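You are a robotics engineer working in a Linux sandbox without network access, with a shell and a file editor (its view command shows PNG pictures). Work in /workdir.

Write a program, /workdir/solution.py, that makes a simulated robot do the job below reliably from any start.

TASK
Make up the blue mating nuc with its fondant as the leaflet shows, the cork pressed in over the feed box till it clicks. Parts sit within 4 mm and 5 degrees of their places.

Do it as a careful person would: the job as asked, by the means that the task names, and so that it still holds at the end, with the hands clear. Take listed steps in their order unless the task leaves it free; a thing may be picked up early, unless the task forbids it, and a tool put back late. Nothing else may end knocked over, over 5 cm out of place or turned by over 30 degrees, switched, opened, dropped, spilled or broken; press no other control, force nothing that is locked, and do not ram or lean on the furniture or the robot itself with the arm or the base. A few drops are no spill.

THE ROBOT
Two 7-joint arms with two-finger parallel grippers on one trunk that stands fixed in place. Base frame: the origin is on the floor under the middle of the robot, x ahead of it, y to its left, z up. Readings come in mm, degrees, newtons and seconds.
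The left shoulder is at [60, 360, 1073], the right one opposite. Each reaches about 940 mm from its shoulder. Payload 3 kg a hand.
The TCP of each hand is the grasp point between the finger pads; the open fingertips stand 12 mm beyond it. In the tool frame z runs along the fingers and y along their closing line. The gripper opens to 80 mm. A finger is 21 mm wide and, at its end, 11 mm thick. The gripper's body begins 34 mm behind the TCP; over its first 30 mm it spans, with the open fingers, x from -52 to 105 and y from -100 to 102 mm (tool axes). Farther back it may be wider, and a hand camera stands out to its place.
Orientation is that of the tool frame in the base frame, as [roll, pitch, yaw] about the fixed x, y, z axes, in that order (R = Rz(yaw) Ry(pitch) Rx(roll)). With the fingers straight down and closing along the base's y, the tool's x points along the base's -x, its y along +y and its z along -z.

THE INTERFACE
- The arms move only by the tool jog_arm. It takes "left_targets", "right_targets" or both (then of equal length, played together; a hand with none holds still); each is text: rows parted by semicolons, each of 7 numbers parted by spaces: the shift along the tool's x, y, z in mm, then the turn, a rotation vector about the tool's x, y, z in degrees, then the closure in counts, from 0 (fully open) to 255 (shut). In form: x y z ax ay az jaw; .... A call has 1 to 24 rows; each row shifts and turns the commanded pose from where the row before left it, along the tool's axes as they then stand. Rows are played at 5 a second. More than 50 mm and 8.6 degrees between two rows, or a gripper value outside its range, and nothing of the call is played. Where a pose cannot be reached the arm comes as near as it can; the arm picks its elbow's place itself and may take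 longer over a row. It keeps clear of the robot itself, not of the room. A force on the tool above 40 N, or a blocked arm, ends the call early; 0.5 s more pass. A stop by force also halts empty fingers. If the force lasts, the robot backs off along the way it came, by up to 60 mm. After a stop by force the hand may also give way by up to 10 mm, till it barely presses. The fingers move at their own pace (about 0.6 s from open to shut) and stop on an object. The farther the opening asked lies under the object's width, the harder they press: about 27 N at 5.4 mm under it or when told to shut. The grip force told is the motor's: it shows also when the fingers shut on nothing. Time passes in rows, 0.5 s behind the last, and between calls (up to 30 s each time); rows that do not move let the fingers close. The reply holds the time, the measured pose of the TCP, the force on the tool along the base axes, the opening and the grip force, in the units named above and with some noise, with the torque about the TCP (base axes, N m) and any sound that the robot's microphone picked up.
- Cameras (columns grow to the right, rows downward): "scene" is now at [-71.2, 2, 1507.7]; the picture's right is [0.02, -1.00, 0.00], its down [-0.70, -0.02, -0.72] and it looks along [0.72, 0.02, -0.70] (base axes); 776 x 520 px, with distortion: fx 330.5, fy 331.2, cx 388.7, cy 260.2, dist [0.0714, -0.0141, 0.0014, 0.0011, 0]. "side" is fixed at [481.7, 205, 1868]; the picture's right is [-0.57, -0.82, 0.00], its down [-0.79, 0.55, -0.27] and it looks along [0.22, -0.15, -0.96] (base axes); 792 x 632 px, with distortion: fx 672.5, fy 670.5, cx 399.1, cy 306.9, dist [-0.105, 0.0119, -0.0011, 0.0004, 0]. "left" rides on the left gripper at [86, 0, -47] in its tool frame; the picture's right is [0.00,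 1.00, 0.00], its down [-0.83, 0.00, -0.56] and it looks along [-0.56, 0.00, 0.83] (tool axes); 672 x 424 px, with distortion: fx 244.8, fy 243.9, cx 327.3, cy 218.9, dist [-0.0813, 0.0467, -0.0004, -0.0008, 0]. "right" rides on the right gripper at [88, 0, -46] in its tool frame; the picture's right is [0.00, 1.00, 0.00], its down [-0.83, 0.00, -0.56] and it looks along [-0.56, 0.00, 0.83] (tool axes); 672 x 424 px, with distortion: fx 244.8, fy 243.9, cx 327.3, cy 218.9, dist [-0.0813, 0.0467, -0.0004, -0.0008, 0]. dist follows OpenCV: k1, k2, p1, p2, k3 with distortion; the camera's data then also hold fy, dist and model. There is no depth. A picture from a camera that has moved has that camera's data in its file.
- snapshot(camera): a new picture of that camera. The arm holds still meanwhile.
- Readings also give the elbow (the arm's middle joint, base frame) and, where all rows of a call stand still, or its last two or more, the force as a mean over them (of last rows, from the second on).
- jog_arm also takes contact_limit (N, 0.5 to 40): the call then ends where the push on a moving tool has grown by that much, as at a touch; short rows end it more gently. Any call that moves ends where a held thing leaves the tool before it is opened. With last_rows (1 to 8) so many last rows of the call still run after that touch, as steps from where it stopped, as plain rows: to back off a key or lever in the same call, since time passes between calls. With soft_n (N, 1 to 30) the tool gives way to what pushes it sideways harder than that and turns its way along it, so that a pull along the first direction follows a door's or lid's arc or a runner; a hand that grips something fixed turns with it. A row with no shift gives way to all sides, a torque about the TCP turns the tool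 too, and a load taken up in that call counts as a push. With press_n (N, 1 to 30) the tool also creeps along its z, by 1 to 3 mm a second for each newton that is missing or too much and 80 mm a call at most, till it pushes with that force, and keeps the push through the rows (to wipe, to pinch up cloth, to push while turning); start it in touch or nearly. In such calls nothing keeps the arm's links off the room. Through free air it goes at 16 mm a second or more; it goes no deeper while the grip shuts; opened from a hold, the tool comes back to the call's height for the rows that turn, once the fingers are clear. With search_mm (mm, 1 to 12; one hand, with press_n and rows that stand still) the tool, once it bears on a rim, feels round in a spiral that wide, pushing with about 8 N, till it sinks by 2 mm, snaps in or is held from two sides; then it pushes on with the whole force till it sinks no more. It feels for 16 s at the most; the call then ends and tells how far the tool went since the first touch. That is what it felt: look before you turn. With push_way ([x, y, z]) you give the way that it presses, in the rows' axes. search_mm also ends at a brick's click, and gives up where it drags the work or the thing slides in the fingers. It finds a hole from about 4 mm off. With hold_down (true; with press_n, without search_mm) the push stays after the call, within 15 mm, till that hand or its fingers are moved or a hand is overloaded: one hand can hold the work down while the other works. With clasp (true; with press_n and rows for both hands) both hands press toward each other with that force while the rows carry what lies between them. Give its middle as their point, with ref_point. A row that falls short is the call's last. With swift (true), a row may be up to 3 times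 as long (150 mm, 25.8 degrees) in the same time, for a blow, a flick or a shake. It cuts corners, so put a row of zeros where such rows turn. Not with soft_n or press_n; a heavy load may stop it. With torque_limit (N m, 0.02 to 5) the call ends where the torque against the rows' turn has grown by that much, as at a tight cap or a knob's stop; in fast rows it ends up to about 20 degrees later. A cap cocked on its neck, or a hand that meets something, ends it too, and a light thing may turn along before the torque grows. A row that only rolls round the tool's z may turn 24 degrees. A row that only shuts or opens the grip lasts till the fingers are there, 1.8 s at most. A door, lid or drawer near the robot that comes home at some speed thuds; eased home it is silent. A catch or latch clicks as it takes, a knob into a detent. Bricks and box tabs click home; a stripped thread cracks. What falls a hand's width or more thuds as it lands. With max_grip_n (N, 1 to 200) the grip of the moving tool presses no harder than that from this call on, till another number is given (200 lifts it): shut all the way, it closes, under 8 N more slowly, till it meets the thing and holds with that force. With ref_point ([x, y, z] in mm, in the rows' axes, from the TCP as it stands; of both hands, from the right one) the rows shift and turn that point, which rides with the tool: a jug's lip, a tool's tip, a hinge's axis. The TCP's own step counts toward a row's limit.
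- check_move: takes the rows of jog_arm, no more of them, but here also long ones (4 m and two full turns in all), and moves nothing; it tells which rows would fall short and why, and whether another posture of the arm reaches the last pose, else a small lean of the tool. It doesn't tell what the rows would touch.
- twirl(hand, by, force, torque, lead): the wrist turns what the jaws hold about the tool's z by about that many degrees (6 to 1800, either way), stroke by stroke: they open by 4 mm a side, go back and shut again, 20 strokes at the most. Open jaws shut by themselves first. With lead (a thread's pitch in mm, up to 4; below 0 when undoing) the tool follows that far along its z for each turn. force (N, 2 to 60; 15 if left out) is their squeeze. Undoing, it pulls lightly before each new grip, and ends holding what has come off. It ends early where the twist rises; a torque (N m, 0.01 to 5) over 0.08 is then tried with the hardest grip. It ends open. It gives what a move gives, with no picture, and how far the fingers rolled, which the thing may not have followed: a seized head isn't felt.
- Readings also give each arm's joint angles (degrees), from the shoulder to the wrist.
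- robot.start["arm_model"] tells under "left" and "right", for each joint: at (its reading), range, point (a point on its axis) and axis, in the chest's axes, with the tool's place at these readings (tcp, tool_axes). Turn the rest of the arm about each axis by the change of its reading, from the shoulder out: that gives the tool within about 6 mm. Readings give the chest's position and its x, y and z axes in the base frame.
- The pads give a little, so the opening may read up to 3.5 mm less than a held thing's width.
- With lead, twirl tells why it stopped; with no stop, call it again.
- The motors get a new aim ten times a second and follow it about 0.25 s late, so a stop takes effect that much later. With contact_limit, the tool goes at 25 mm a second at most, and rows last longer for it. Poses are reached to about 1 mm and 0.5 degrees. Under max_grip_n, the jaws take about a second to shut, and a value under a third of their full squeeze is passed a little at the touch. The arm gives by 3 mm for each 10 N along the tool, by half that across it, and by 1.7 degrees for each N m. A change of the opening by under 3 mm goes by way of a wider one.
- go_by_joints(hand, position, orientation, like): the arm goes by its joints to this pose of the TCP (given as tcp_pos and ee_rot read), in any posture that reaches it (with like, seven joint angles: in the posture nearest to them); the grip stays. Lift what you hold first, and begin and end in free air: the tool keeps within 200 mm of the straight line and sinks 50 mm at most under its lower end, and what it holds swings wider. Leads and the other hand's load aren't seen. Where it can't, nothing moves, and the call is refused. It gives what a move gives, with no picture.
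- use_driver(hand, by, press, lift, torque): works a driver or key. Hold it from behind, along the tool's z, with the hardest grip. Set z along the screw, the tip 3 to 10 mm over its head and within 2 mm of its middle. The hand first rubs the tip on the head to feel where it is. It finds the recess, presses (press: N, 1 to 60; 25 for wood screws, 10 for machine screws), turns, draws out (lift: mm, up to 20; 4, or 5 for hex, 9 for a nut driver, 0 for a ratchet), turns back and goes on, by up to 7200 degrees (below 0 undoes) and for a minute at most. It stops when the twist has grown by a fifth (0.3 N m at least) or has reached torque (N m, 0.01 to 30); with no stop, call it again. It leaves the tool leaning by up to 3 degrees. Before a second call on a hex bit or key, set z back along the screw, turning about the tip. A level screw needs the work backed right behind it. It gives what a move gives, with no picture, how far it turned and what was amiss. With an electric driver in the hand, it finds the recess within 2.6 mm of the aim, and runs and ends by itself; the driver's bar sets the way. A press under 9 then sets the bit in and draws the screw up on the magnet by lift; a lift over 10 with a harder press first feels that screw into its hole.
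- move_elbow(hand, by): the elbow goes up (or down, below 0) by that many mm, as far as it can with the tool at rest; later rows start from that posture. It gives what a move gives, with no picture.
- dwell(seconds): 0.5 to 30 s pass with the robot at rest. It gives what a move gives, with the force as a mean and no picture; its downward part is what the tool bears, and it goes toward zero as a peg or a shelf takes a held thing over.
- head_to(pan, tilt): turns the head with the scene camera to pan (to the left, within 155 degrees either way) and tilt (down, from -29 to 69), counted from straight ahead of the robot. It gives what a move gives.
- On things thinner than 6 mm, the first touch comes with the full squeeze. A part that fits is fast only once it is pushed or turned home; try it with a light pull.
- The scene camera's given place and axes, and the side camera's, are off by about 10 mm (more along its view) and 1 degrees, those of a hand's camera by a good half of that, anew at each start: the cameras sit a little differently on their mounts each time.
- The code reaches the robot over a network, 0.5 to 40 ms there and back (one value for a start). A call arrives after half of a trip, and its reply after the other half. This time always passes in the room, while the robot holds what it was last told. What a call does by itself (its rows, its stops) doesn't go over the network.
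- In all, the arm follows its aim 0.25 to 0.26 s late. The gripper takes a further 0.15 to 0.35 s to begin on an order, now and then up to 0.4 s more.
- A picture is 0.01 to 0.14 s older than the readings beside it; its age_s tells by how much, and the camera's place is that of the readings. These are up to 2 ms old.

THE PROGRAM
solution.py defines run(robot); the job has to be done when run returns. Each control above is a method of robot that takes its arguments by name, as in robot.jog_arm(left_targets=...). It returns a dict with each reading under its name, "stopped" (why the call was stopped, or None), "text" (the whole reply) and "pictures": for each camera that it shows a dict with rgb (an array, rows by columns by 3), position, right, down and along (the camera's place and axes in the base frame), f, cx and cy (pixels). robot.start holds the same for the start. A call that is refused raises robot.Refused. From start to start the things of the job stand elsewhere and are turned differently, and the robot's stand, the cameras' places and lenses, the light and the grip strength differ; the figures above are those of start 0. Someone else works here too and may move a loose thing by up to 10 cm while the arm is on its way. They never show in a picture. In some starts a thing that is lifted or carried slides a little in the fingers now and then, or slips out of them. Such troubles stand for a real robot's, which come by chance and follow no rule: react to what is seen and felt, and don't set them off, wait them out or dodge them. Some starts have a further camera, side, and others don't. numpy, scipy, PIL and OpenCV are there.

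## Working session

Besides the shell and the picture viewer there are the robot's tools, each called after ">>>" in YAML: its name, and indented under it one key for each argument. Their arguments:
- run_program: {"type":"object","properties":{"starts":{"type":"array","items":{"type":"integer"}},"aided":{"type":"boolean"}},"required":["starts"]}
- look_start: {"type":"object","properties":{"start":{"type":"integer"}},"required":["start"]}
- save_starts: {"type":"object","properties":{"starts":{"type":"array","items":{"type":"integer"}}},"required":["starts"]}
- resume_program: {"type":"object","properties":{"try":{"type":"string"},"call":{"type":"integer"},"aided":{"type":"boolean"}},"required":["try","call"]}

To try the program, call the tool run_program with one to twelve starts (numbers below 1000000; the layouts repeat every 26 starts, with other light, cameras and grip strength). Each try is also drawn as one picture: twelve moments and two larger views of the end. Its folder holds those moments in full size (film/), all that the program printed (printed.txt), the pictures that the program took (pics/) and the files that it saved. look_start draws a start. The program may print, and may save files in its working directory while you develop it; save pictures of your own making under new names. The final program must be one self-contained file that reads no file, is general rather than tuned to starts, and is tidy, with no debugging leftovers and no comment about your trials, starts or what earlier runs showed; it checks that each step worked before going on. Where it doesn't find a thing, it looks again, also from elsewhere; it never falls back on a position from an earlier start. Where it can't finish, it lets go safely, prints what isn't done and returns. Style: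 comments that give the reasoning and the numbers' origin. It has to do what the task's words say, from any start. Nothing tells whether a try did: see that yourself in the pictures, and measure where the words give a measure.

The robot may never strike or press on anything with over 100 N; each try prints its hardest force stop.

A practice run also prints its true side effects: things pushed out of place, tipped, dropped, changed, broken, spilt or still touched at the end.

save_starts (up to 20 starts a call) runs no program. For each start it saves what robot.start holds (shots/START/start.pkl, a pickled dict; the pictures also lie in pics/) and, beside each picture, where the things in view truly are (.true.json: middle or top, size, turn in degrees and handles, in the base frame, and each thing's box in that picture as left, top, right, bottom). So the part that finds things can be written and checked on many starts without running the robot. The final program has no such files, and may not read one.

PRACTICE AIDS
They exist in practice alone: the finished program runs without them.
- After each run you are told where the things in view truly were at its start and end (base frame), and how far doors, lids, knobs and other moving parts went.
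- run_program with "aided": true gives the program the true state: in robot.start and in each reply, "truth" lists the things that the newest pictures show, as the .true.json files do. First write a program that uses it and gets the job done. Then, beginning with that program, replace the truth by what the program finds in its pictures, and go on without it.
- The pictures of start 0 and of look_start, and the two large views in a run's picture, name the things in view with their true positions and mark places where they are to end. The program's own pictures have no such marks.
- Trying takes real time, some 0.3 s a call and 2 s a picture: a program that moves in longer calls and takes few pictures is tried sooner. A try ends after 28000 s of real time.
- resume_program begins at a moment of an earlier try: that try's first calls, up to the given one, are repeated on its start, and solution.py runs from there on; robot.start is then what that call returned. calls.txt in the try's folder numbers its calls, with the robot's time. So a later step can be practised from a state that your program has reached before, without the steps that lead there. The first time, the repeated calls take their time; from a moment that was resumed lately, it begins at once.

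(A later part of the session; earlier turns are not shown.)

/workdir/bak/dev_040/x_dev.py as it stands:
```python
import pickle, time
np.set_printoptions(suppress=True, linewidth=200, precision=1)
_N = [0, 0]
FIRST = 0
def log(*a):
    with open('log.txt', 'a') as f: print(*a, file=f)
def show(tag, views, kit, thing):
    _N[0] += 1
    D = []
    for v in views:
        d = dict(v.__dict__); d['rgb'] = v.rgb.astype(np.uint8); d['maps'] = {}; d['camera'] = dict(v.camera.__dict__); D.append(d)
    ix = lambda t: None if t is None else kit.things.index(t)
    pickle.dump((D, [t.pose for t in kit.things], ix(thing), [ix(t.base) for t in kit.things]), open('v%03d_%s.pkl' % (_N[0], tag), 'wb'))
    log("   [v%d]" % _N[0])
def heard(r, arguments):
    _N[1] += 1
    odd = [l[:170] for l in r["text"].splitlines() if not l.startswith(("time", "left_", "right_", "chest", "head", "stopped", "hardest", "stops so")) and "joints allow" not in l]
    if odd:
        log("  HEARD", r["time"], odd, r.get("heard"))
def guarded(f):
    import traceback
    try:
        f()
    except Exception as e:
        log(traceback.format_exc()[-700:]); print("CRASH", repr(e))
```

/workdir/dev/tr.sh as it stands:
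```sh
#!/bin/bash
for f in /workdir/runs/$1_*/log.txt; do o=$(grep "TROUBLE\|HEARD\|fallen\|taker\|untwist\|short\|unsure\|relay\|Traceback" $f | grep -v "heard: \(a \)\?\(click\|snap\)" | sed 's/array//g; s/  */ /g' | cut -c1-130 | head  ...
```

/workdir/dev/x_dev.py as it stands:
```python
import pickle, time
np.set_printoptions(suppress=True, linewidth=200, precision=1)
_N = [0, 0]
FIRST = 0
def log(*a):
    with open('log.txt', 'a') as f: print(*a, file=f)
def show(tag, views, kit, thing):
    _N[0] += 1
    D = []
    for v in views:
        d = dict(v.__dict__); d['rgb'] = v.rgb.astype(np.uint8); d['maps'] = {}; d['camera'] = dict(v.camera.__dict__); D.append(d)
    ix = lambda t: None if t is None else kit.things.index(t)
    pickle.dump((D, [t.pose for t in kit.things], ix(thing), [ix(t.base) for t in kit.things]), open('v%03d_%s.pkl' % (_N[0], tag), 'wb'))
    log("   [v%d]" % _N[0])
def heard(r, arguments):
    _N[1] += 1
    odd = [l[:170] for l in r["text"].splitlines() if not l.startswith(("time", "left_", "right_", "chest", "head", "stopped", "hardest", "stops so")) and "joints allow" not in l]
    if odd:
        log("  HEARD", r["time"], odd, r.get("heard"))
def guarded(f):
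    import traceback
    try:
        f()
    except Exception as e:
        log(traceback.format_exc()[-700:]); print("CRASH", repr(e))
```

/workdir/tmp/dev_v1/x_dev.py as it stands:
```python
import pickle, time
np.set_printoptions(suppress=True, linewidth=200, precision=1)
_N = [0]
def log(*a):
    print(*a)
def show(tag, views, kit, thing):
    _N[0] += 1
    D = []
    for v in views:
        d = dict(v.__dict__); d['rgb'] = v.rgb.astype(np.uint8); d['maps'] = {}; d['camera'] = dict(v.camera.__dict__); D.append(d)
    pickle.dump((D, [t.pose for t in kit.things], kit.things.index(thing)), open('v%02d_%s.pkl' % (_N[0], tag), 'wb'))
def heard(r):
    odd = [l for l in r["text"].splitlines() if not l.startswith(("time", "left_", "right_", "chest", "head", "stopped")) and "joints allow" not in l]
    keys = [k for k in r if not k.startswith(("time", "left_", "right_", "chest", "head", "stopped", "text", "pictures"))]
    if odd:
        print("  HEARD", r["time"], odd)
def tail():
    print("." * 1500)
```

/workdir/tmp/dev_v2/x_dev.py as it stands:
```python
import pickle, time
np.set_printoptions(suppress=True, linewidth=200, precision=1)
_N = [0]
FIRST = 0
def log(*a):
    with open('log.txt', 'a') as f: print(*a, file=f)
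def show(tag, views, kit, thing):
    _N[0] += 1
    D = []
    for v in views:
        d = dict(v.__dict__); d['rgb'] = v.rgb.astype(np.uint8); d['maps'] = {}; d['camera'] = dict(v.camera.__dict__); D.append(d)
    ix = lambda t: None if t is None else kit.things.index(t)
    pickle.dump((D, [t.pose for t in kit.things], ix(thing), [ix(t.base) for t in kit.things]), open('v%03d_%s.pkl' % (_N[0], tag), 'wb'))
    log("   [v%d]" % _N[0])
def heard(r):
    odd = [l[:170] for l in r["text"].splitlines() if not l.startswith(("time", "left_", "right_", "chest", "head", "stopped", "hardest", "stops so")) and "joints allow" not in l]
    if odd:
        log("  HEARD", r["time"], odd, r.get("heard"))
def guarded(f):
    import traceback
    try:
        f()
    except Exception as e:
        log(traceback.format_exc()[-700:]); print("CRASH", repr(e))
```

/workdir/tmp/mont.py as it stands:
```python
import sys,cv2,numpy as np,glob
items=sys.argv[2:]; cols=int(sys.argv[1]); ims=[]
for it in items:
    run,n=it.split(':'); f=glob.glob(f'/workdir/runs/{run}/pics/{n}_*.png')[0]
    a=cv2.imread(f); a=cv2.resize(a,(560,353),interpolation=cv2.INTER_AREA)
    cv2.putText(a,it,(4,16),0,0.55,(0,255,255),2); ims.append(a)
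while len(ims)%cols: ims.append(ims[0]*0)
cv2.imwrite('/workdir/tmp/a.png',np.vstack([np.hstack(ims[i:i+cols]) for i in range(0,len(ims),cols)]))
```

>>> run_program:
  starts: [192,196,202,203,204,205,206,207,208,209,210,211]
  aided: false

```text
start 192: the program ran to its end; ended at 726 s after 441 calls; force stops 0; side effects: none; picture: runs/040_start192/film.png
truly, at the start (base frame, mm): mating nuc middle [655.0, 115.0, 800.0], turned -93.0 degrees; comb frame middle [661.0, 439.0, 811.0], turned -96.0 degrees; comb frame middle [656.0, 394.0, 811.0], turned -96.0 degrees; comb frame middle [651.0, 350.0, 811.0], turned -96.0 degrees; comb frame middle [647.0, 305.0, 811.0], turned -96.0 degrees; entrance gate middle [832.0, 116.0, 801.0], turned -65.0 degrees; queen excluder middle [855.0, 66.0, 799.0], turned -65.0 degrees; vent screen middle [879.0, 16.0, 780.0], turned -65.0 degrees; feed box middle [634.0, -163.0, 790.0], turned -89.0 degrees; fondant block middle [768.0, -366.0, 783.0], turned 121.0 degrees; fondant block middle [591.0, -379.0, 783.0], turned 17.0 degrees; inner cover middle [814.0, -190.0, 750.0], turned -89.0 degrees; nuc roof middle [847.0, 344.0, 769.0], turned -89.0 degrees; cork middle [636.0, -305.0, 750.0], turned 47.0 degrees; frame stand middle [654.0, 372.0, 796.0], turned -96.0 degrees
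truly, at the end (base frame, mm): mating nuc middle [655.0, 115.0, 800.0], turned -92.0 degrees; comb frame middle [654.0, 124.0, 812.0], turned -92.0 degrees; comb frame middle [658.0, 190.0, 812.0], turned -93.0 degrees; comb frame middle [657.0, 157.0, 812.0], turned 88.0 degrees; comb frame middle [655.0, 91.0, 812.0], turned 87.0 degrees; entrance gate middle [660.0, 217.0, 803.0], turned 87.0 degrees; queen excluder middle [653.0, 71.0, 805.0], turned 88.0 degrees; vent screen middle [650.0, -10.0, 824.0], turned -93.0 degrees; feed box middle [652.0, 34.0, 802.0], turned -93.0 degrees; fondant block middle [676.0, 33.0, 799.0], turned -93.0 degrees; inner cover middle [655.0, 103.0, 870.0], turned -93.0 degrees; nuc roof middle [654.0, 102.0, 880.0], turned -92.0 degrees; cork middle [651.0, 33.0, 869.0], turned -39.0 degrees; comb honey pack middle [655.0, 770.0, 749.0], turned -85.0 degrees; brown gift box right inner wall middle [690.0, 903.0, 741.0], turned to -0.0 degrees (shut 90.0, open 0.0); frame stand middle [654.0, 372.0, 796.0], turned -96.0 degrees
truly, parts that move: brown gift box right inner wall turns from 90 (shut) to 0 (open) degrees: -0 at the start, -0 to -0 on the way, -0 at the end
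The nuc is made up.

start 196: the program ran to its end; ended at 641 s after 401 calls; force stops 0; side effects: none; picture: runs/040_start196/film.png
truly, at the start (base frame, mm): mating nuc middle [633.0, -73.0, 800.0], turned -89.0 degrees; comb frame middle [644.0, 283.0, 811.0], turned -97.0 degrees; comb frame middle [639.0, 238.0, 811.0], turned -97.0 degrees; comb frame middle [634.0, 194.0, 811.0], turned -97.0 degrees; comb frame middle [629.0, 149.0, 811.0], turned -97.0 degrees; entrance gate middle [845.0, -27.0, 801.0], turned -113.0 degrees; queen excluder middle [823.0, -78.0, 799.0], turned -113.0 degrees; vent screen middle [802.0, -130.0, 780.0], turned -113.0 degrees; feed box middle [609.0, -301.0, 790.0], turned -140.0 degrees; fondant block middle [570.0, -512.0, 783.0], turned 13.0 degrees; fondant block middle [778.0, -526.0, 783.0], turned 157.0 degrees; inner cover middle [833.0, -330.0, 750.0], turned -94.0 degrees; nuc roof middle [846.0, 315.0, 769.0], turned 76.0 degrees; cork middle [644.0, -476.0, 750.0], turned 81.0 degrees; frame stand middle [637.0, 216.0, 796.0], turned -97.0 degrees; slotted block middle [822.0, -80.0, 753.0], turned -113.0 degrees
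truly, at the end (base frame, mm): mating nuc middle [633.0, -73.0, 800.0], turned -88.0 degrees; comb frame middle [634.0, -96.0, 812.0], turned 92.0 degrees; comb frame middle [632.0, -64.0, 812.0], turned -88.0 degrees; comb frame middle [630.0, 1.0, 812.0], turned -88.0 degrees; comb frame middle [632.0, -31.0, 812.0], turned 92.0 degrees; entrance gate middle [630.0, 29.0, 803.0], turned -88.0 degrees; queen excluder middle [634.0, -118.0, 805.0], turned -88.0 degrees; vent screen middle [636.0, -200.0, 824.0], turned 92.0 degrees; feed box middle [636.0, -156.0, 802.0], turned -88.0 degrees; fondant block middle [612.0, -156.0, 799.0], turned 92.0 degrees; fondant block middle [659.0, -154.0, 799.0], turned -88.0 degrees; inner cover middle [632.0, -86.0, 870.0], turned -88.0 degrees; nuc roof middle [632.0, -87.0, 880.0], turned 92.0 degrees; cork middle [634.0, -155.0, 869.0], turned -57.0 degrees; comb honey pack middle [655.0, 620.0, 749.0], turned -85.0 degrees; brown gift box right inner wall middle [690.0, 753.0, 741.0], turned to -0.0 degrees (shut 90.0, open 0.0)
truly, parts that move: brown gift box right inner wall turns from 90 (shut) to 0 (open) degrees: -0 at the start, -0 to -0 on the way, -0 at the end
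The nuc is made up.

start 202: the program ran to its end; ended at 612 s after 372 calls; force stops 0; side effects: none; picture: runs/040_start202/film.png
truly, at the start (base frame, mm): mating nuc middle [658.0, 20.0, 800.0], turned -89.0 degrees; comb frame middle [644.0, 341.0, 811.0], turned -83.0 degrees; comb frame middle [649.0, 296.0, 811.0], turned -83.0 degrees; comb frame middle [654.0, 251.0, 811.0], turned -83.0 degrees; comb frame middle [659.0, 207.0, 811.0], turned -83.0 degrees; entrance gate middle [803.0, 81.0, 801.0], turned -64.0 degrees; queen excluder middle [827.0, 31.0, 799.0], turned -64.0 degrees; vent screen middle [852.0, -19.0, 780.0], turned -64.0 degrees; feed box middle [610.0, -238.0, 790.0], turned -4.0 degrees; fondant block middle [600.0, -361.0, 783.0], turned 169.0 degrees; fondant block middle [737.0, -235.0, 783.0], turned 15.0 degrees; inner cover middle [875.0, -222.0, 750.0], turned -81.0 degrees; nuc roof middle [849.0, 328.0, 769.0], turned -88.0 degrees; cork middle [718.0, -422.0, 750.0], turned 120.0 degrees; frame stand middle [652.0, 274.0, 796.0], turned -83.0 degrees; slotted block middle [828.0, 30.0, 753.0], turned -64.0 degrees
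truly, at the end (base frame, mm): mating nuc middle [658.0, 19.0, 800.0], turned -89.0 degrees; comb frame middle [657.0, 61.0, 812.0], turned -89.0 degrees; comb frame middle [658.0, 28.0, 812.0], turned 90.0 degrees; comb frame middle [658.0, -4.0, 812.0], turned 91.0 degrees; comb frame middle [657.0, 94.0, 812.0], turned -89.0 degrees; entrance gate middle [657.0, 121.0, 803.0], turned -89.0 degrees; queen excluder middle [658.0, -24.0, 805.0], turned -89.0 degrees; vent screen middle [659.0, -107.0, 824.0], turned 91.0 degrees; feed box middle [659.0, -62.0, 802.0], turned 91.0 degrees; fondant block middle [636.0, -60.0, 799.0], turned -89.0 degrees; fondant block middle [683.0, -60.0, 799.0], turned 90.0 degrees; inner cover middle [658.0, 7.0, 870.0], turned -89.0 degrees; nuc roof middle [658.0, 7.0, 880.0], turned -89.0 degrees; cork middle [659.0, -63.0, 869.0], turned 111.0 degrees; comb honey pack middle [655.0, 720.0, 749.0], turned -85.0 degrees; brown gift box right inner wall middle [690.0, 853.0, 741.0], turned to -0.0 degrees (shut 90.0, open 0.0)
truly, parts that move: brown gift box right inner wall turns from 90 (shut) to 0 (open) degrees: -0 at the start, -0 to -0 on the way, -0 at the end
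The nuc is made up.

start 203: the program ran to its end; ended at 628 s after 389 calls; force stops 0; side effects: none; picture: runs/040_start203/film.png
truly, at the start (base frame, mm): mating nuc middle [650.0, 62.0, 800.0], turned -94.0 degrees; comb frame middle [629.0, 421.0, 811.0], turned -76.0 degrees; comb frame middle [640.0, 378.0, 811.0], turned -76.0 degrees; comb frame middle [650.0, 334.0, 811.0], turned -76.0 degrees; comb frame middle [661.0, 290.0, 811.0], turned -76.0 degrees; entrance gate middle [816.0, 77.0, 801.0], turned -67.0 degrees; queen excluder middle [837.0, 26.0, 799.0], turned -67.0 degrees; vent screen middle [859.0, -25.0, 780.0], turned -67.0 degrees; feed box middle [619.0, -175.0, 790.0], turned -167.0 degrees; fondant block middle [735.0, -422.0, 783.0], turned 165.0 degrees; fondant block middle [716.0, -215.0, 783.0], turned -114.0 degrees; inner cover middle [832.0, -234.0, 750.0], turned -90.0 degrees; nuc roof middle [839.0, 292.0, 769.0], turned -90.0 degrees; cork middle [606.0, -307.0, 750.0], turned 24.0 degrees; frame stand middle [645.0, 356.0, 796.0], turned -76.0 degrees; slotted block middle [838.0, 24.0, 753.0], turned -67.0 degrees
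truly, at the end (base frame, mm): mating nuc middle [650.0, 62.0, 800.0], turned -94.0 degrees; comb frame middle [652.0, 103.0, 812.0], turned 86.0 degrees; comb frame middle [654.0, 136.0, 812.0], turned -94.0 degrees; comb frame middle [651.0, 70.0, 812.0], turned 86.0 degrees; comb frame middle [648.0, 39.0, 812.0], turned -94.0 degrees; entrance gate middle [657.0, 163.0, 803.0], turned 86.0 degrees; queen excluder middle [646.0, 18.0, 805.0], turned -94.0 degrees; vent screen middle [640.0, -63.0, 824.0], turned -94.0 degrees; feed box middle [645.0, -19.0, 802.0], turned 86.0 degrees; fondant block middle [667.0, -20.0, 799.0], turned -94.0 degrees; fondant block middle [621.0, -18.0, 799.0], turned -94.0 degrees; inner cover middle [649.0, 50.0, 870.0], turned -94.0 degrees; nuc roof middle [649.0, 49.0, 880.0], turned -94.0 degrees; cork middle [644.0, -19.0, 869.0], turned 127.0 degrees; comb honey pack middle [655.0, 720.0, 749.0], turned -85.0 degrees; brown gift box right inner wall middle [690.0, 853.0, 741.0], turned to -0.0 degrees (shut 90.0, open 0.0)
truly, parts that move: brown gift box right inner wall turns from 90 (shut) to 0 (open) degrees: -0 at the start, -0 to -0 on the way, -0 at the end
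The nuc is made up.

start 204: the program ran to its end; ended at 744 s after 310 calls; force stops 0; side effects: nuc rest tipped; picture: runs/040_start204/film.png
truly, at the start (base frame, mm): mating nuc middle [639.0, 161.0, 800.0], turned -97.0 degrees; comb frame middle [673.0, 514.0, 811.0], turned -88.0 degrees; comb frame middle [674.0, 469.0, 811.0], turned -88.0 degrees; comb frame middle [675.0, 424.0, 811.0], turned -88.0 degrees; comb frame middle [677.0, 379.0, 811.0], turned -88.0 degrees; entrance gate middle [811.0, 160.0, 801.0], turned -94.0 degrees; queen excluder middle [807.0, 105.0, 799.0], turned -94.0 degrees; vent screen middle [804.0, 50.0, 780.0], turned -94.0 degrees; feed box middle [634.0, -72.0, 790.0], turned -95.0 degrees; fondant block middle [704.0, -302.0, 783.0], turned 12.0 degrees; fondant block middle [594.0, -155.0, 783.0], turned -96.0 degrees; inner cover middle [845.0, -149.0, 750.0], turned 98.0 degrees; nuc roof middle [949.0, 472.0, 769.0], turned 107.0 degrees; cork middle [609.0, -240.0, 750.0], turned 51.0 degrees; frame stand middle [675.0, 446.0, 796.0], turned -88.0 degrees
truly, at the end (base frame, mm): mating nuc middle [638.0, 161.0, 800.0], turned -97.0 degrees; comb frame middle [673.0, 514.0, 811.0], turned -88.0 degrees; comb frame middle [674.0, 469.0, 811.0], turned -88.0 degrees; comb frame middle [675.0, 424.0, 811.0], turned -88.0 degrees; comb frame middle [677.0, 379.0, 811.0], turned -88.0 degrees; entrance gate middle [839.0, 237.0, 741.0], turned 130.0 degrees; queen excluder middle [925.0, 117.0, 741.0], turned 20.0 degrees; vent screen middle [943.0, -20.0, 741.0], turned 129.0 degrees; feed box middle [634.0, -72.0, 790.0], turned -95.0 degrees; fondant block middle [704.0, -302.0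, 783.0], turned 12.0 degrees; fondant block middle [594.0, -155.0, 783.0], turned -96.0 degrees; inner cover middle [851.0, -164.0, 750.0], turned 99.0 degrees; nuc roof middle [949.0, 472.0, 769.0], turned 107.0 degrees; cork middle [609.0, -240.0, 750.0], turned 51.0 degrees; comb honey pack middle [655.0, 820.0, 749.0], turned -85.0 degrees; frame stand middle [675.0, 446.0, 796.0], turned -88.0 degrees
Stopped: the arm does not get there.
Not in place: roof, inner cover, comb frame, comb frame, comb frame, comb frame, feed box, queen excluder, entrance gate, vent screen, fondant block, fondant block, cork.

start 205: the program ran to its end; ended at 636 s after 391 calls; force stops 0; side effects: none; picture: runs/040_start205/film.png
truly, at the start (base frame, mm): mating nuc middle [645.0, -32.0, 800.0], turned -92.0 degrees; comb frame middle [651.0, 291.0, 811.0], turned -86.0 degrees; comb frame middle [654.0, 246.0, 811.0], turned -86.0 degrees; comb frame middle [658.0, 202.0, 811.0], turned -86.0 degrees; comb frame middle [661.0, 157.0, 811.0], turned -86.0 degrees; entrance gate middle [841.0, -1.0, 801.0], turned -104.0 degrees; queen excluder middle [828.0, -54.0, 799.0], turned -104.0 degrees; vent screen middle [815.0, -108.0, 780.0], turned -104.0 degrees; feed box middle [616.0, -255.0, 790.0], turned 25.0 degrees; fondant block middle [728.0, -304.0, 783.0], turned 29.0 degrees; fondant block middle [611.0, -384.0, 783.0], turned -44.0 degrees; inner cover middle [852.0, -376.0, 750.0], turned 92.0 degrees; nuc roof middle [845.0, 216.0, 769.0], turned -83.0 degrees; cork middle [723.0, -519.0, 750.0], turned -19.0 degrees; frame stand middle [656.0, 224.0, 796.0], turned -86.0 degrees
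truly, at the end (base frame, mm): mating nuc middle [646.0, -32.0, 800.0], turned -92.0 degrees; comb frame middle [646.0, -24.0, 812.0], turned -92.0 degrees; comb frame middle [646.0, -56.0, 812.0], turned 88.0 degrees; comb frame middle [647.0, 9.0, 812.0], turned -92.0 degrees; comb frame middle [649.0, 42.0, 812.0], turned -92.0 degrees; entrance gate middle [650.0, 70.0, 803.0], turned 88.0 degrees; queen excluder middle [645.0, -76.0, 805.0], turned -91.0 degrees; vent screen middle [640.0, -158.0, 824.0], turned 88.0 degrees; feed box middle [643.0, -114.0, 802.0], turned 88.0 degrees; fondant block middle [619.0, -112.0, 799.0], turned 88.0 degrees; fondant block middle [666.0, -115.0, 799.0], turned 88.0 degrees; inner cover middle [645.0, -46.0, 870.0], turned -92.0 degrees; nuc roof middle [644.0, -45.0, 880.0], turned -92.0 degrees; cork middle [642.0, -116.0, 869.0], turned 39.0 degrees; comb honey pack middle [655.0, 620.0, 749.0], turned -85.0 degrees; brown gift box right inner wall middle [690.0, 753.0, 741.0], turned to -0.0 degrees (shut 90.0, open 0.0)
truly, parts that move: brown gift box right inner wall turns from 90 (shut) to 0 (open) degrees: -0 at the start, -0 to -0 on the way, -0 at the end
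The nuc is made up.

start 206: the program ran to its end; ended at 715 s after 427 calls; force stops 0; side effects: none; picture: runs/040_start206/film.png
truly, at the start (base frame, mm): mating nuc middle [625.0, 152.0, 800.0], turned -91.0 degrees; comb frame middle [634.0, 500.0, 811.0], turned -79.0 degrees; comb frame middle [642.0, 455.0, 811.0], turned -79.0 degrees; comb frame middle [651.0, 411.0, 811.0], turned -79.0 degrees; comb frame middle [660.0, 367.0, 811.0], turned -79.0 degrees; entrance gate middle [801.0, 144.0, 801.0], turned -93.0 degrees; queen excluder middle [798.0, 89.0, 799.0], turned -93.0 degrees; vent screen middle [795.0, 34.0, 780.0], turned -93.0 degrees; feed box middle [654.0, -56.0, 790.0], turned -81.0 degrees; fondant block middle [592.0, -172.0, 783.0], turned 40.0 degrees; fondant block middle [684.0, -154.0, 783.0], turned 18.0 degrees; inner cover middle [840.0, -176.0, 750.0], turned 71.0 degrees; nuc roof middle [868.0, 328.0, 769.0], turned -87.0 degrees; cork middle [670.0, -226.0, 750.0], turned -2.0 degrees; frame stand middle [647.0, 433.0, 796.0], turned -79.0 degrees
truly, at the end (base frame, mm): mating nuc middle [625.0, 152.0, 800.0], turned -91.0 degrees; comb frame middle [625.0, 161.0, 812.0], turned -91.0 degrees; comb frame middle [624.0, 127.0, 812.0], turned -90.0 degrees; comb frame middle [626.0, 193.0, 812.0], turned 90.0 degrees; comb frame middle [625.0, 227.0, 812.0], turned -91.0 degrees; entrance gate middle [627.0, 254.0, 803.0], turned -91.0 degrees; queen excluder middle [625.0, 108.0, 805.0], turned -91.0 degrees; vent screen middle [624.0, 26.0, 824.0], turned 89.0 degrees; feed box middle [624.0, 71.0, 802.0], turned 89.0 degrees; fondant block middle [600.0, 72.0, 799.0], turned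 90.0 degrees; fondant block middle [647.0, 71.0, 799.0], turned 90.0 degrees; inner cover middle [625.0, 140.0, 870.0], turned -90.0 degrees; nuc roof middle [624.0, 139.0, 880.0], turned -90.0 degrees; cork middle [625.0, 70.0, 869.0], turned -49.0 degrees; comb honey pack middle [655.0, 820.0, 749.0], turned -85.0 degrees; frame stand middle [647.0, 433.0, 796.0], turned -79.0 degrees
The nuc is made up.

start 207: the program ran to its end; ended at 724 s after 455 calls; force stops 0; side effects: none; picture: runs/040_start207/film.png
truly, at the start (base frame, mm): mating nuc middle [632.0, 57.0, 800.0], turned -87.0 degrees; comb frame middle [625.0, 411.0, 811.0], turned -93.0 degrees; comb frame middle [623.0, 366.0, 811.0], turned -93.0 degrees; comb frame middle [620.0, 321.0, 811.0], turned -93.0 degrees; comb frame middle [618.0, 277.0, 811.0], turned -93.0 degrees; entrance gate middle [828.0, 93.0, 801.0], turned -68.0 degrees; queen excluder middle [848.0, 42.0, 799.0], turned -68.0 degrees; vent screen middle [869.0, -10.0, 780.0], turned -68.0 degrees; feed box middle [677.0, -416.0, 790.0], turned -145.0 degrees; fondant block middle [600.0, -279.0, 783.0], turned -34.0 degrees; fondant block middle [686.0, -263.0, 783.0], turned 89.0 degrees; inner cover middle [843.0, -214.0, 750.0], turned -82.0 degrees; nuc roof middle [820.0, 314.0, 769.0], turned -90.0 degrees; cork middle [686.0, -150.0, 750.0], turned -13.0 degrees; frame stand middle [622.0, 344.0, 796.0], turned -93.0 degrees
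truly, at the end (base frame, mm): mating nuc middle [632.0, 56.0, 800.0], turned -86.0 degrees; comb frame middle [628.0, 98.0, 812.0], turned -86.0 degrees; comb frame middle [627.0, 131.0, 812.0], turned 94.0 degrees; comb frame middle [632.0, 65.0, 812.0], turned 94.0 degrees; comb frame middle [632.0, 32.0, 812.0], turned 94.0 degrees; entrance gate middle [625.0, 157.0, 803.0], turned 94.0 degrees; queen excluder middle [636.0, 12.0, 805.0], turned -86.0 degrees; vent screen middle [641.0, -69.0, 824.0], turned -86.0 degrees; feed box middle [637.0, -26.0, 802.0], turned 94.0 degrees; fondant block middle [615.0, -27.0, 799.0], turned 94.0 degrees; fondant block middle [661.0, -22.0, 799.0], turned 94.0 degrees; inner cover middle [632.0, 44.0, 870.0], turned -86.0 degrees; nuc roof middle [632.0, 43.0, 880.0], turned -86.0 degrees; cork middle [637.0, -25.0, 869.0], turned -140.0 degrees; comb honey pack middle [655.0, 720.0, 749.0], turned -85.0 degrees; brown gift box right inner wall middle [690.0, 853.0, 741.0], turned to -0.0 degrees (shut 90.0, open 0.0)
truly, parts that move: brown gift box right inner wall turns from 90 (shut) to 0 (open) degrees: -0 at the start, -0 to -0 on the way, -0 at the end
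The nuc is made up.

start 208: the program ran to its end; ended at 614 s after 373 calls; force stops 0; side effects: none; picture: runs/040_start208/film.png
truly, at the start (base frame, mm): mating nuc middle [648.0, 25.0, 800.0], turned -92.0 degrees; comb frame middle [653.0, 388.0, 811.0], turned -87.0 degrees; comb frame middle [655.0, 343.0, 811.0], turned -87.0 degrees; comb frame middle [657.0, 298.0, 811.0], turned -87.0 degrees; comb frame middle [660.0, 253.0, 811.0], turned -87.0 degrees; entrance gate middle [815.0, 87.0, 801.0], turned -80.0 degrees; queen excluder middle [825.0, 33.0, 799.0], turned -80.0 degrees; vent screen middle [834.0, -22.0, 780.0], turned -80.0 degrees; feed box middle [609.0, -191.0, 790.0], turned -92.0 degrees; fondant block middle [618.0, -368.0, 783.0], turned -164.0 degrees; fondant block middle [645.0, -286.0, 783.0], turned -120.0 degrees; inner cover middle [868.0, -251.0, 750.0], turned 96.0 degrees; nuc roof middle [858.0, 320.0, 769.0], turned 87.0 degrees; cork middle [703.0, -150.0, 750.0], turned -82.0 degrees; frame stand middle [656.0, 320.0, 796.0], turned -87.0 degrees
truly, at the end (base frame, mm): mating nuc middle [648.0, 26.0, 800.0], turned -91.0 degrees; comb frame middle [648.0, 101.0, 812.0], turned 89.0 degrees; comb frame middle [649.0, 67.0, 812.0], turned -91.0 degrees; comb frame middle [648.0, 35.0, 812.0], turned 89.0 degrees; comb frame middle [648.0, 2.0, 812.0], turned 89.0 degrees; entrance gate middle [651.0, 127.0, 803.0], turned -91.0 degrees; queen excluder middle [647.0, -19.0, 805.0], turned -91.0 degrees; vent screen middle [645.0, -100.0, 824.0], turned -91.0 degrees; feed box middle [645.0, -55.0, 802.0], turned -91.0 degrees; fondant block middle [669.0, -56.0, 799.0], turned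 -91.0 degrees; fondant block middle [623.0, -55.0, 799.0], turned -91.0 degrees; inner cover middle [647.0, 14.0, 870.0], turned -91.0 degrees; nuc roof middle [646.0, 13.0, 880.0], turned 88.0 degrees; cork middle [645.0, -56.0, 869.0], turned 8.0 degrees; comb honey pack middle [655.0, 720.0, 749.0], turned -85.0 degrees; brown gift box right inner wall middle [690.0, 853.0, 741.0], turned to -0.0 degrees (shut 90.0, open 0.0)
truly, parts that move: brown gift box right inner wall turns from 90 (shut) to 0 (open) degrees: -0 at the start, -0 to -0 on the way, -0 at the end
The nuc is made up.

start 209: the program ran to its end; ended at 705 s after 339 calls; force stops 0; side effects: nuc frame2 on the floor; picture: runs/040_start209/film.png
truly, at the start (base frame, mm): mating nuc middle [644.0, 18.0, 800.0], turned -99.0 degrees; comb frame middle [630.0, 403.0, 811.0], turned -83.0 degrees; comb frame middle [635.0, 358.0, 811.0], turned -83.0 degrees; comb frame middle [641.0, 314.0, 811.0], turned -83.0 degrees; comb frame middle [647.0, 269.0, 811.0], turned -83.0 degrees; entrance gate middle [828.0, 118.0, 801.0], turned -87.0 degrees; queen excluder middle [830.0, 63.0, 799.0], turned -87.0 degrees; vent screen middle [833.0, 8.0, 780.0], turned -87.0 degrees; feed box middle [716.0, -277.0, 790.0], turned 15.0 degrees; fondant block middle [774.0, -409.0, 783.0], turned -121.0 degrees; fondant block middle [704.0, -171.0, 783.0], turned 179.0 degrees; inner cover middle [889.0, -185.0, 750.0], turned -84.0 degrees; nuc roof middle [860.0, 364.0, 769.0], turned -75.0 degrees; cork middle [609.0, -236.0, 750.0], turned -169.0 degrees; frame stand middle [638.0, 336.0, 796.0], turned -83.0 degrees; slotted block middle [830.0, 61.0, 753.0], turned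 -87.0 degrees
truly, at the end (base frame, mm): mating nuc middle [644.0, 18.0, 800.0], turned -99.0 degrees; comb frame middle [652.0, 59.0, 812.0], turned 81.0 degrees; comb frame middle [325.0, 232.0, 10.0], turned -136.0 degrees; comb frame middle [645.0, 27.0, 812.0], turned 82.0 degrees; comb frame middle [640.0, -6.0, 812.0], turned 81.0 degrees; entrance gate middle [660.0, 118.0, 803.0], turned -99.0 degrees; queen excluder middle [639.0, -25.0, 805.0], turned 81.0 degrees; vent screen middle [625.0, -107.0, 824.0], turned -98.0 degrees; feed box middle [633.0, -64.0, 802.0], turned -99.0 degrees; fondant block middle [656.0, -65.0, 799.0], turned -99.0 degrees; fondant block middle [608.0, -60.0, 799.0], turned -98.0 degrees; inner cover middle [889.0, -185.0, 750.0], turned -84.0 degrees; nuc roof middle [860.0, 364.0, 769.0], turned -75.0 degrees; cork middle [609.0, -236.0, 750.0], turned -169.0 degrees; comb honey pack middle [655.0, 720.0, 749.0], turned -85.0 degrees; brown gift box right inner wall middle [690.0, 853.0, 741.0], turned to -0.0 degrees (shut 90.0, open 0.0)
truly, parts that move: brown gift box right inner wall turns from 90 (shut) to 0 (open) degrees: -0 at the start, -0 to -0 on the way, -0 at the end
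Stopped: the comb frame has fallen and is not to be seen.
Not in place: roof, inner cover, comb frame, cork.

start 210: the program ran to its end; ended at 608 s after 365 calls; force stops 0; side effects: none; picture: runs/040_start210/film.png
truly, at the start (base frame, mm): mating nuc middle [645.0, -66.0, 800.0], turned -92.0 degrees; comb frame middle [649.0, 288.0, 811.0], turned -91.0 degrees; comb frame middle [648.0, 243.0, 811.0], turned -91.0 degrees; comb frame middle [647.0, 198.0, 811.0], turned -91.0 degrees; comb frame middle [646.0, 153.0, 811.0], turned -91.0 degrees; entrance gate middle [839.0, -8.0, 801.0], turned -62.0 degrees; queen excluder middle [865.0, -56.0, 799.0], turned -62.0 degrees; vent screen middle [891.0, -106.0, 780.0], turned -62.0 degrees; feed box middle [648.0, -268.0, 790.0], turned -75.0 degrees; fondant block middle [623.0, -356.0, 783.0], turned 179.0 degrees; fondant block middle [642.0, -445.0, 783.0], turned -180.0 degrees; inner cover middle [840.0, -372.0, 750.0], turned -99.0 degrees; nuc roof middle [822.0, 296.0, 769.0], turned 93.0 degrees; cork middle [593.0, -512.0, 750.0], turned -120.0 degrees; frame stand middle [647.0, 221.0, 796.0], turned -91.0 degrees
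truly, at the end (base frame, mm): mating nuc middle [645.0, -66.0, 800.0], turned -92.0 degrees; comb frame middle [646.0, -57.0, 812.0], turned 88.0 degrees; comb frame middle [645.0, -90.0, 812.0], turned 88.0 degrees; comb frame middle [648.0, 10.0, 812.0], turned 88.0 degrees; comb frame middle [648.0, -24.0, 812.0], turned -92.0 degrees; entrance gate middle [650.0, 37.0, 803.0], turned -93.0 degrees; queen excluder middle [644.0, -110.0, 805.0], turned -92.0 degrees; vent screen middle [641.0, -191.0, 824.0], turned -92.0 degrees; feed box middle [642.0, -148.0, 802.0], turned 88.0 degrees; fondant block middle [666.0, -147.0, 799.0], turned -92.0 degrees; fondant block middle [619.0, -147.0, 799.0], turned -92.0 degrees; inner cover middle [645.0, -78.0, 870.0], turned -92.0 degrees; nuc roof middle [645.0, -79.0, 880.0], turned 88.0 degrees; cork middle [642.0, -148.0, 869.0], turned 138.0 degrees; comb honey pack middle [655.0, 620.0, 749.0], turned -85.0 degrees; brown gift box right inner wall middle [690.0, 753.0, 741.0], turned to -0.0 degrees (shut 90.0, open 0.0)
truly, parts that move: brown gift box right inner wall turns from 90 (shut) to 0 (open) degrees: -0 at the start, -0 to -0 on the way, -0 at the end
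The nuc is made up.

start 211: the program ran to its end; ended at 613 s after 371 calls; force stops 0; side effects: none; picture: runs/040_start211/film.png
truly, at the start (base frame, mm): mating nuc middle [676.0, -74.0, 800.0], turned -94.0 degrees; comb frame middle [642.0, 325.0, 811.0], turned -83.0 degrees; comb frame middle [648.0, 280.0, 811.0], turned -83.0 degrees; comb frame middle [653.0, 236.0, 811.0], turned -83.0 degrees; comb frame middle [659.0, 191.0, 811.0], turned -83.0 degrees; entrance gate middle [837.0, 24.0, 801.0], turned -90.0 degrees; queen excluder middle [836.0, -31.0, 799.0], turned -90.0 degrees; vent screen middle [836.0, -87.0, 780.0], turned -90.0 degrees; feed box middle [629.0, -281.0, 790.0], turned 96.0 degrees; fondant block middle [595.0, -371.0, 783.0], turned -24.0 degrees; fondant block middle [629.0, -546.0, 783.0], turned -45.0 degrees; inner cover middle [843.0, -437.0, 750.0], turned -4.0 degrees; nuc roof middle [829.0, 291.0, 769.0], turned 89.0 degrees; cork middle [605.0, -455.0, 750.0], turned 57.0 degrees; frame stand middle [651.0, 258.0, 796.0], turned -83.0 degrees
truly, at the end (base frame, mm): mating nuc middle [676.0, -73.0, 800.0], turned -94.0 degrees; comb frame middle [677.0, -65.0, 812.0], turned -94.0 degrees; comb frame middle [680.0, -31.0, 812.0], turned -94.0 degrees; comb frame middle [674.0, -97.0, 812.0], turned 86.0 degrees; comb frame middle [681.0, 2.0, 812.0], turned 86.0 degrees; entrance gate middle [684.0, 28.0, 803.0], turned -94.0 degrees; queen excluder middle [674.0, -118.0, 805.0], turned -94.0 degrees; vent screen middle [667.0, -199.0, 824.0], turned 86.0 degrees; feed box middle [671.0, -155.0, 802.0], turned 86.0 degrees; fondant block middle [647.0, -152.0, 799.0],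 turned 86.0 degrees; fondant block middle [694.0, -155.0, 799.0], turned 86.0 degrees; inner cover middle [676.0, -86.0, 870.0], turned -94.0 degrees; nuc roof middle [677.0, -85.0, 880.0], turned 86.0 degrees; cork middle [671.0, -156.0, 869.0], turned 113.0 degrees; comb honey pack middle [655.0, 620.0, 749.0], turned -85.0 degrees; brown gift box right inner wall middle [690.0, 753.0, 741.0], turned to -0.0 degrees (shut 90.0, open 0.0)
truly, parts that move: brown gift box right inner wall turns from 90 (shut) to 0 (open) degrees: -0 at the start, -0 to -0 on the way, -0 at the end
The nuc is made up.
```

```bash
cd /workdir; mkdir -p bak/dev_040 && cp dev/p*.py dev/x_dev.py bak/dev_040/; python3 dev/final.py; bash dev/tr.sh 040 7; echo ======; sed 's/array//g; s/  */ /g' runs/040_start204/log.txt | cut -c1-160 | awk '/STEP entrance/{p=1} p' | grep -v "found" | head -42
```

```text
2123 lines; longest 128
== /workdir/runs/040_start192/log.txt
TROUBLE cork the cork is not where it was t 604.5
== /workdir/runs/040_start204/log.txt
 HEARD 97.2 ['right hand out of reach, approached as far as the arm can: row 16 (row 16: the arm would meet the other arm; short b
 short [-202. 56.8 97.6 23.4 8.7 49.3] [-38.1, 36.7, 77.3, 103.3, -30.5, 91.1, -160.2]
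 HEARD 99.3 ['right hand out of reach, approached as far as the arm can: row 1 (row 1: the arm would meet the other arm; short by 
 short [-213. 6.6 106.4 21.5 7.8 44.4] [-48.3, 32.4, 86.5, 114.1, -28.6, 88.6, -163.2]
 HEARD 101.2 ['right hand out of reach, approached as far as the arm can: row 1 (row 1: the arm would meet the other arm; short by
 short [-215.2 0.9 108.1 21.3 7.7 43.8] [-50.0, 32.0, 88.0, 115.5, -28.5, 88.4, -163.5]
TROUBLE entrance gate the arm does not get there t 102.4
== /workdir/runs/040_start206/log.txt
 relay [ 850. -250. 740. 0. 0. 90.]
 HEARD 583.5 ['heard: thud'] thud
TROUBLE cork the part slipped out t 583.5
 fallen (([640.7, -73.9, 758. ]), ([75.9, 7.5, 64.7])) 0.85
 fallen (([639.8, -72.8, 750.1]), ([-4. , 0.7, 99.9])) 0.94
== /workdir/runs/040_start209/log.txt
 HEARD 504.0 ['heard: thud, thud'] thud, thud
TROUBLE comb frame the part slipped out t 504.0
 fallen (([ 858.1, -128.6, 765.2]), ([ 98.8, -4.9, -14.5])) 0.45
 fallen (([ 860.4, -133.4, 753.4]), ([-99.9, 0.1, -4.8])) 0.41
 fallen (([ 873.1, -111.8, 758.9]), ([100. , -0.4, -1.1])) 0.32
 fallen (([ 873.1, -111.8, 758.9]), ([100. , -0.2, -0.9])) 0.32
 fallen (([ 873. , -111.5, 758.8]), ([-100. , -0.1, -0.2])) 0.34
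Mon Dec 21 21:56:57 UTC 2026
======
STEP entrance gate t 42.9
 plan left [809.6 158.3 848. 0. -5. -3.8] open 19 price 2.9
 at right 71.2 [ 620. -660. 1060. 0. 0. 90.] [ 10. 21. -44. 99. 16. 66. -128.]
 at left 75.0 [810. 158. 997. 0. -5. -4.] [ 24. 46. -15. 63. 10. 68. 7.]
 [v2]
 see slotted block [-0.5 -0.2 0.1] 0.97
 [v3]
 see slotted block [ 0.1 -0.2 0.1] 0.93
 grip 2.4 3 35.7 [0.3, -0.2, 0.3]
 at left 91.2 [ 625. 36. 982. 0. -5. -187.] [ 15. 26. 16. 95. -6. 64. -153.]
 HEARD 97.2 ['right hand out of reach, approached as far as the arm can: row 16 (row 16: the arm would meet the other arm; short by 22.0 mm and 5.0 degrees)'] N
 at right 97.2 [ 516. 97. 1018. 0. -30. 263.] [ -38. 37. 77. 103. -30. 91. -160.]
 short [-202. 56.8 97.6 23.4 8.7 49.3] [-38.1, 36.7, 77.3, 103.3, -30.5, 91.1, -160.2]
 HEARD 99.3 ['right hand out of reach, approached as far as the arm can: row 1 (row 1: the arm would meet the other arm; short by 20.0 mm and 4.0 degrees)'] Non
 at right 99.3 [ 516. 97. 1018. 0. -30. 263.] [ -48. 32. 86. 114. -29. 89. -163.]
 short [-213. 6.6 106.4 21.5 7.8 44.4] [-48.3, 32.4, 86.5, 114.1, -28.6, 88.6, -163.2]
 HEARD 101.2 ['right hand out of reach, approached as far as the arm can: row 1 (row 1: the arm would meet the other arm; short by 33.0 mm and 7.0 degrees)'] No
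 at right 101.2 [ 516. 97. 1018. 0. -30. 263.] [ -50. 32. 88. 116. -28. 88. -164.]
 short [-215.2 0.9 108.1 21.3 7.7 43.8] [-50.0, 32.0, 88.0, 115.5, -28.5, 88.4, -163.5]
TROUBLE entrance gate the arm does not get there t 102.4
 at left 109.7 [810. 158. 888. -0. -5. -4.] [ 24. 51. -12. 70. 10. 56. 7.]
 HEARD 111.2 ['right hand out of reach, approached as far as the arm can: row 4 (row 4: the arm would meet the other arm; short by 20.0 mm and 4.0 degrees)'] No
 at right 111.2 [546. 87. 958. 0. -30. 263.] [ -15. 44. 70. 96. -40. 97. -174.]
 short [-121.7 -18. 27.2 11.6 4.2 22.2] [-14.8, 43.6, 69.7, 95.9, -40.4, 97.4, -174.3]
 HEARD 113.6 ['right hand out of reach, approached as far as the arm can: row 2 (row 2: the arm would meet the other arm; short by 29.0 mm and 4.0 degrees)'] No
 at right 113.6 [546. 87. 958. 0. -30. 263.] [ -20. 41. 74. 106. -41. 94. -176.]
 short [-127.9 -57.7 41.8 8.8 3.3 16.4] [-19.6, 40.6, 74.1, 105.7, -40.7, 94.5, -176.2]
 HEARD 115.5 ['right hand out of reach, approached as far as the arm can: row 1 (row 1: the arm would meet the other arm; short by 5.0 mm and 0.0 degrees)'] Non
 at right 115.5 [546. 87. 958. 0. -30. 263.] [ -20. 40. 75. 108. -41. 94. -177.]
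 short [-125.8 -72.9 47.2 7.6 2.4 13.6] [-19.6, 39.7, 74.6, 108.2, -40.8, 93.9, -177.4]
 at right 121.8 [ 620. -660. 1060. 0. 0. 90.] [ -82. 30. 64. 98. -28. 70. -100.]
 at left 124.2 [810. 158. 873. 0. -5. -4.] [ 23. 54. -11. 68. 10. 55. 8.]
 STOP left row 11 (left hand): the force on the tool changed by as muc [809.8 159.4 848.2] goal [807.5 160.4 846.2] [-0.5, -0.1, -0.4]
 at left 136.2 [ 654. 280. 1112. -0. 34. -180.] [ 12. -6. -5. 131. -12. 21. -162.]
 at right 139.8 [ 654. -280. 1112. 0. 34. 180.] [ -94. 22. 104. 128. -51. 31. -137.]
 [v4]
 plan left [809.7 158.7 848. -0. -5. -3.7] open 19 price 2.9
 at left 149.4 [810. 159. 997. -0. -5. -4.] [ 22. 45. -10. 64. 7. 67. 9.]
 [v5]
 see slotted block [-0.5 -0.3 0. ] 0.92
 [v6]
 see slotted block [0.3 0.2 0. ] 0.91
```

View /workdir/runs/040_start204/film.png

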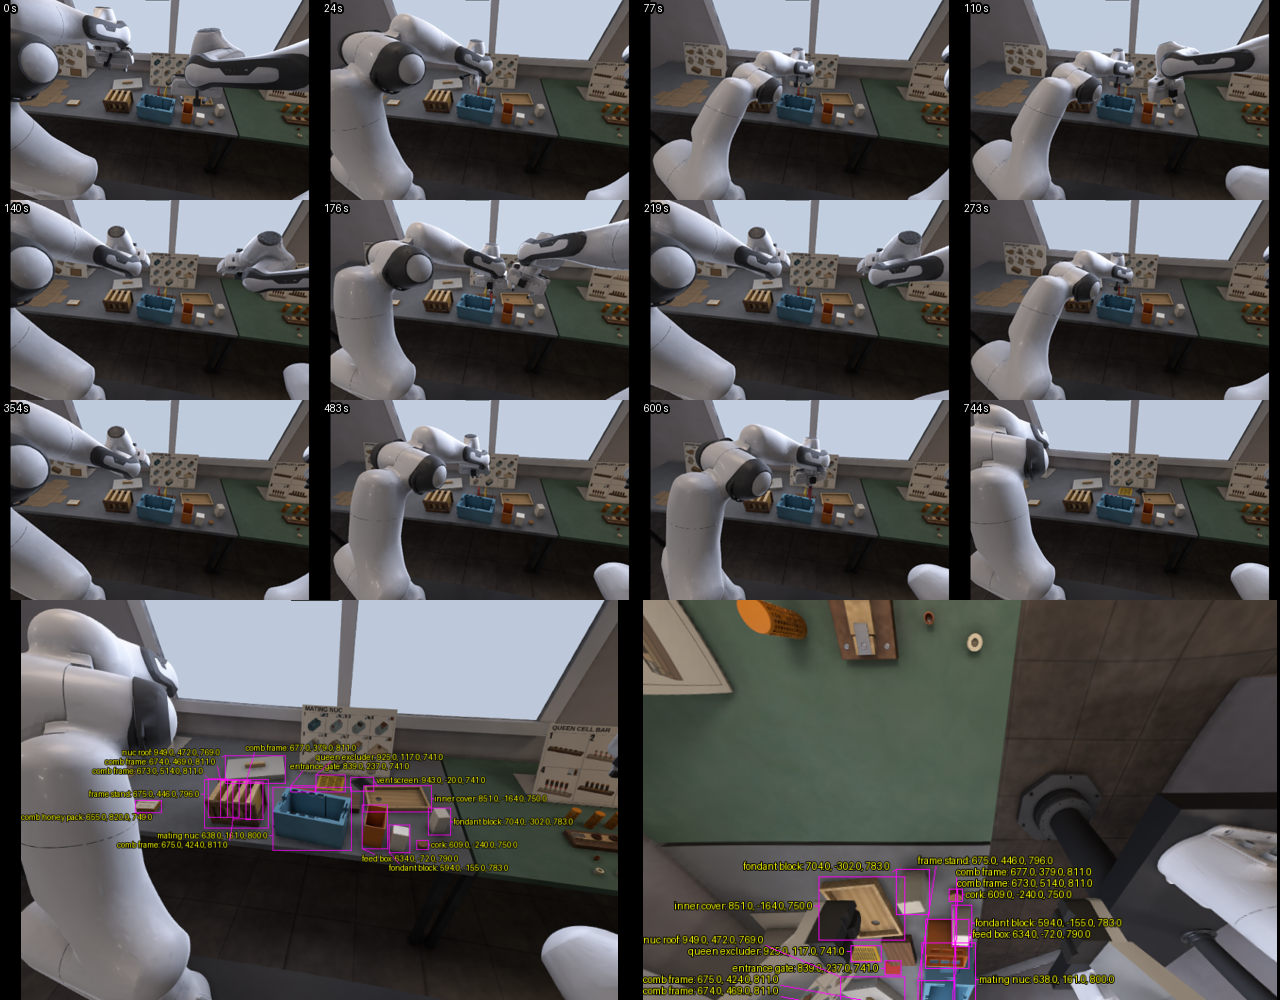

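```bash
cd /workdir && export OMP_NUM_THREADS=1; sed 's/array//g; s/  */ /g' runs/040_start204/log.txt | cut -c1-170 | grep -v "^ at" | head -8; echo; grep -h "^nuc\|^cal" runs/0[34]*/log.txt | awk '/^nuc/{print "nuc",$NF} /^cal/{printf "cal %.2f\n",$NF}' | sort | uniq -c | awk '{printf "%s %s:%s; ",$2,$3,$1}'; echo; grep -c "^cal" runs/0[234]*/log.txt | grep -v ":1$"; r=040_start204; python3 tmp/mont.py 3 $r:004 $r:008 $r:012 $r:015 $r:017 $r:021 2>&1 | tail -1; ls runs/$r/pics | grep png | head -14 | tr '\n' ' '
```

```text
nuc [637.4 151.4 740. 0. 0. 82.8] 0.59
cal [637.1 148.9 740. 0. 0. 83.4] [([ 4.2, 3. , 9.5, 0.3, -0.3, -0.6]), ([-3.1, -2.1, 6.5, 0.1, 0.6, 0. ])] 0.6070234113712375
 found nuc [636.9 148.8 83.4] 0.73
 found roof [947.8 472.2 107.2] 0.96
 found inner cover [ 845. -148.2 97.7] 0.94
 found comb frame [672.7 513.9 91.6] 0.98
 found comb frame [673.9 469. 91.5] 0.96
 found comb frame [675.2 423.8 91.5] 0.93

cal 0.25:1; cal 0.26:1; cal 0.37:1; cal 0.55:3; cal 0.56:1; cal 0.61:1; cal 0.80:1; cal 0.81:1; cal 0.82:4; cal 0.83:3; cal 0.84:2; cal 0.85:5; cal 0.86:2; cal 0.87:6; cal 0.88:7; cal 0.89:5; cal 0.90:4; cal 0.91:5; cal 0.92:11; cal 0.93:3; cal 0.94:1; nuc 0.43:1; nuc 0.48:1; nuc 0.49:1; nuc 0.5:1; nuc 0.52:1; nuc 0.53:1; nuc 0.54:1; nuc 0.55:2; nuc 0.56:4; nuc 0.57:5; nuc 0.58:2; nuc 0.59:5; nuc 0.6:1; nuc 0.61:3; nuc 0.62:3; nuc 0.63:2; nuc 0.64:2; nuc 0.66:1; nuc 0.67:1; nuc 0.7:1; nuc 0.73:2; nuc 0.74:1; nuc 0.77:1; nuc 0.78:2; nuc 0.79:2; nuc 0.8:1; nuc 0.81:1; nuc 0.83:1; nuc 0.84:2; nuc 0.85:3; nuc 0.87:2; nuc 0.88:3; nuc 0.89:1; nuc 0.9:2; nuc 0.91:2; nuc 0.94:2; nuc 0.96:1; 
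runs/021_start131/log.txt:2
runs/021_start136/log.txt:2
runs/022_start136/log.txt:0
runs/023_start136/log.txt:0
runs/024_start147/log.txt:2
runs/024_start156/log.txt:2
runs/025_start153/log.txt:2
runs/026_start136/log.txt:0
runs/034_start153/log.txt:2
runs/034_start156/log.txt:2
runs/035_start136/log.txt:2
runs/036_start168/log.txt:2
runs/037_start182/log.txt:2
runs/037_start183/log.txt:2
runs/040_start192/log.txt:2
000_left.png 000_right.png 000_scene.png 000_side.png 004_left.png 008_right.png 012_left.png 015_left.png 017_left.png 021_right.png 024_right.png 026_right.png 030_left.png 033_left.png 
```

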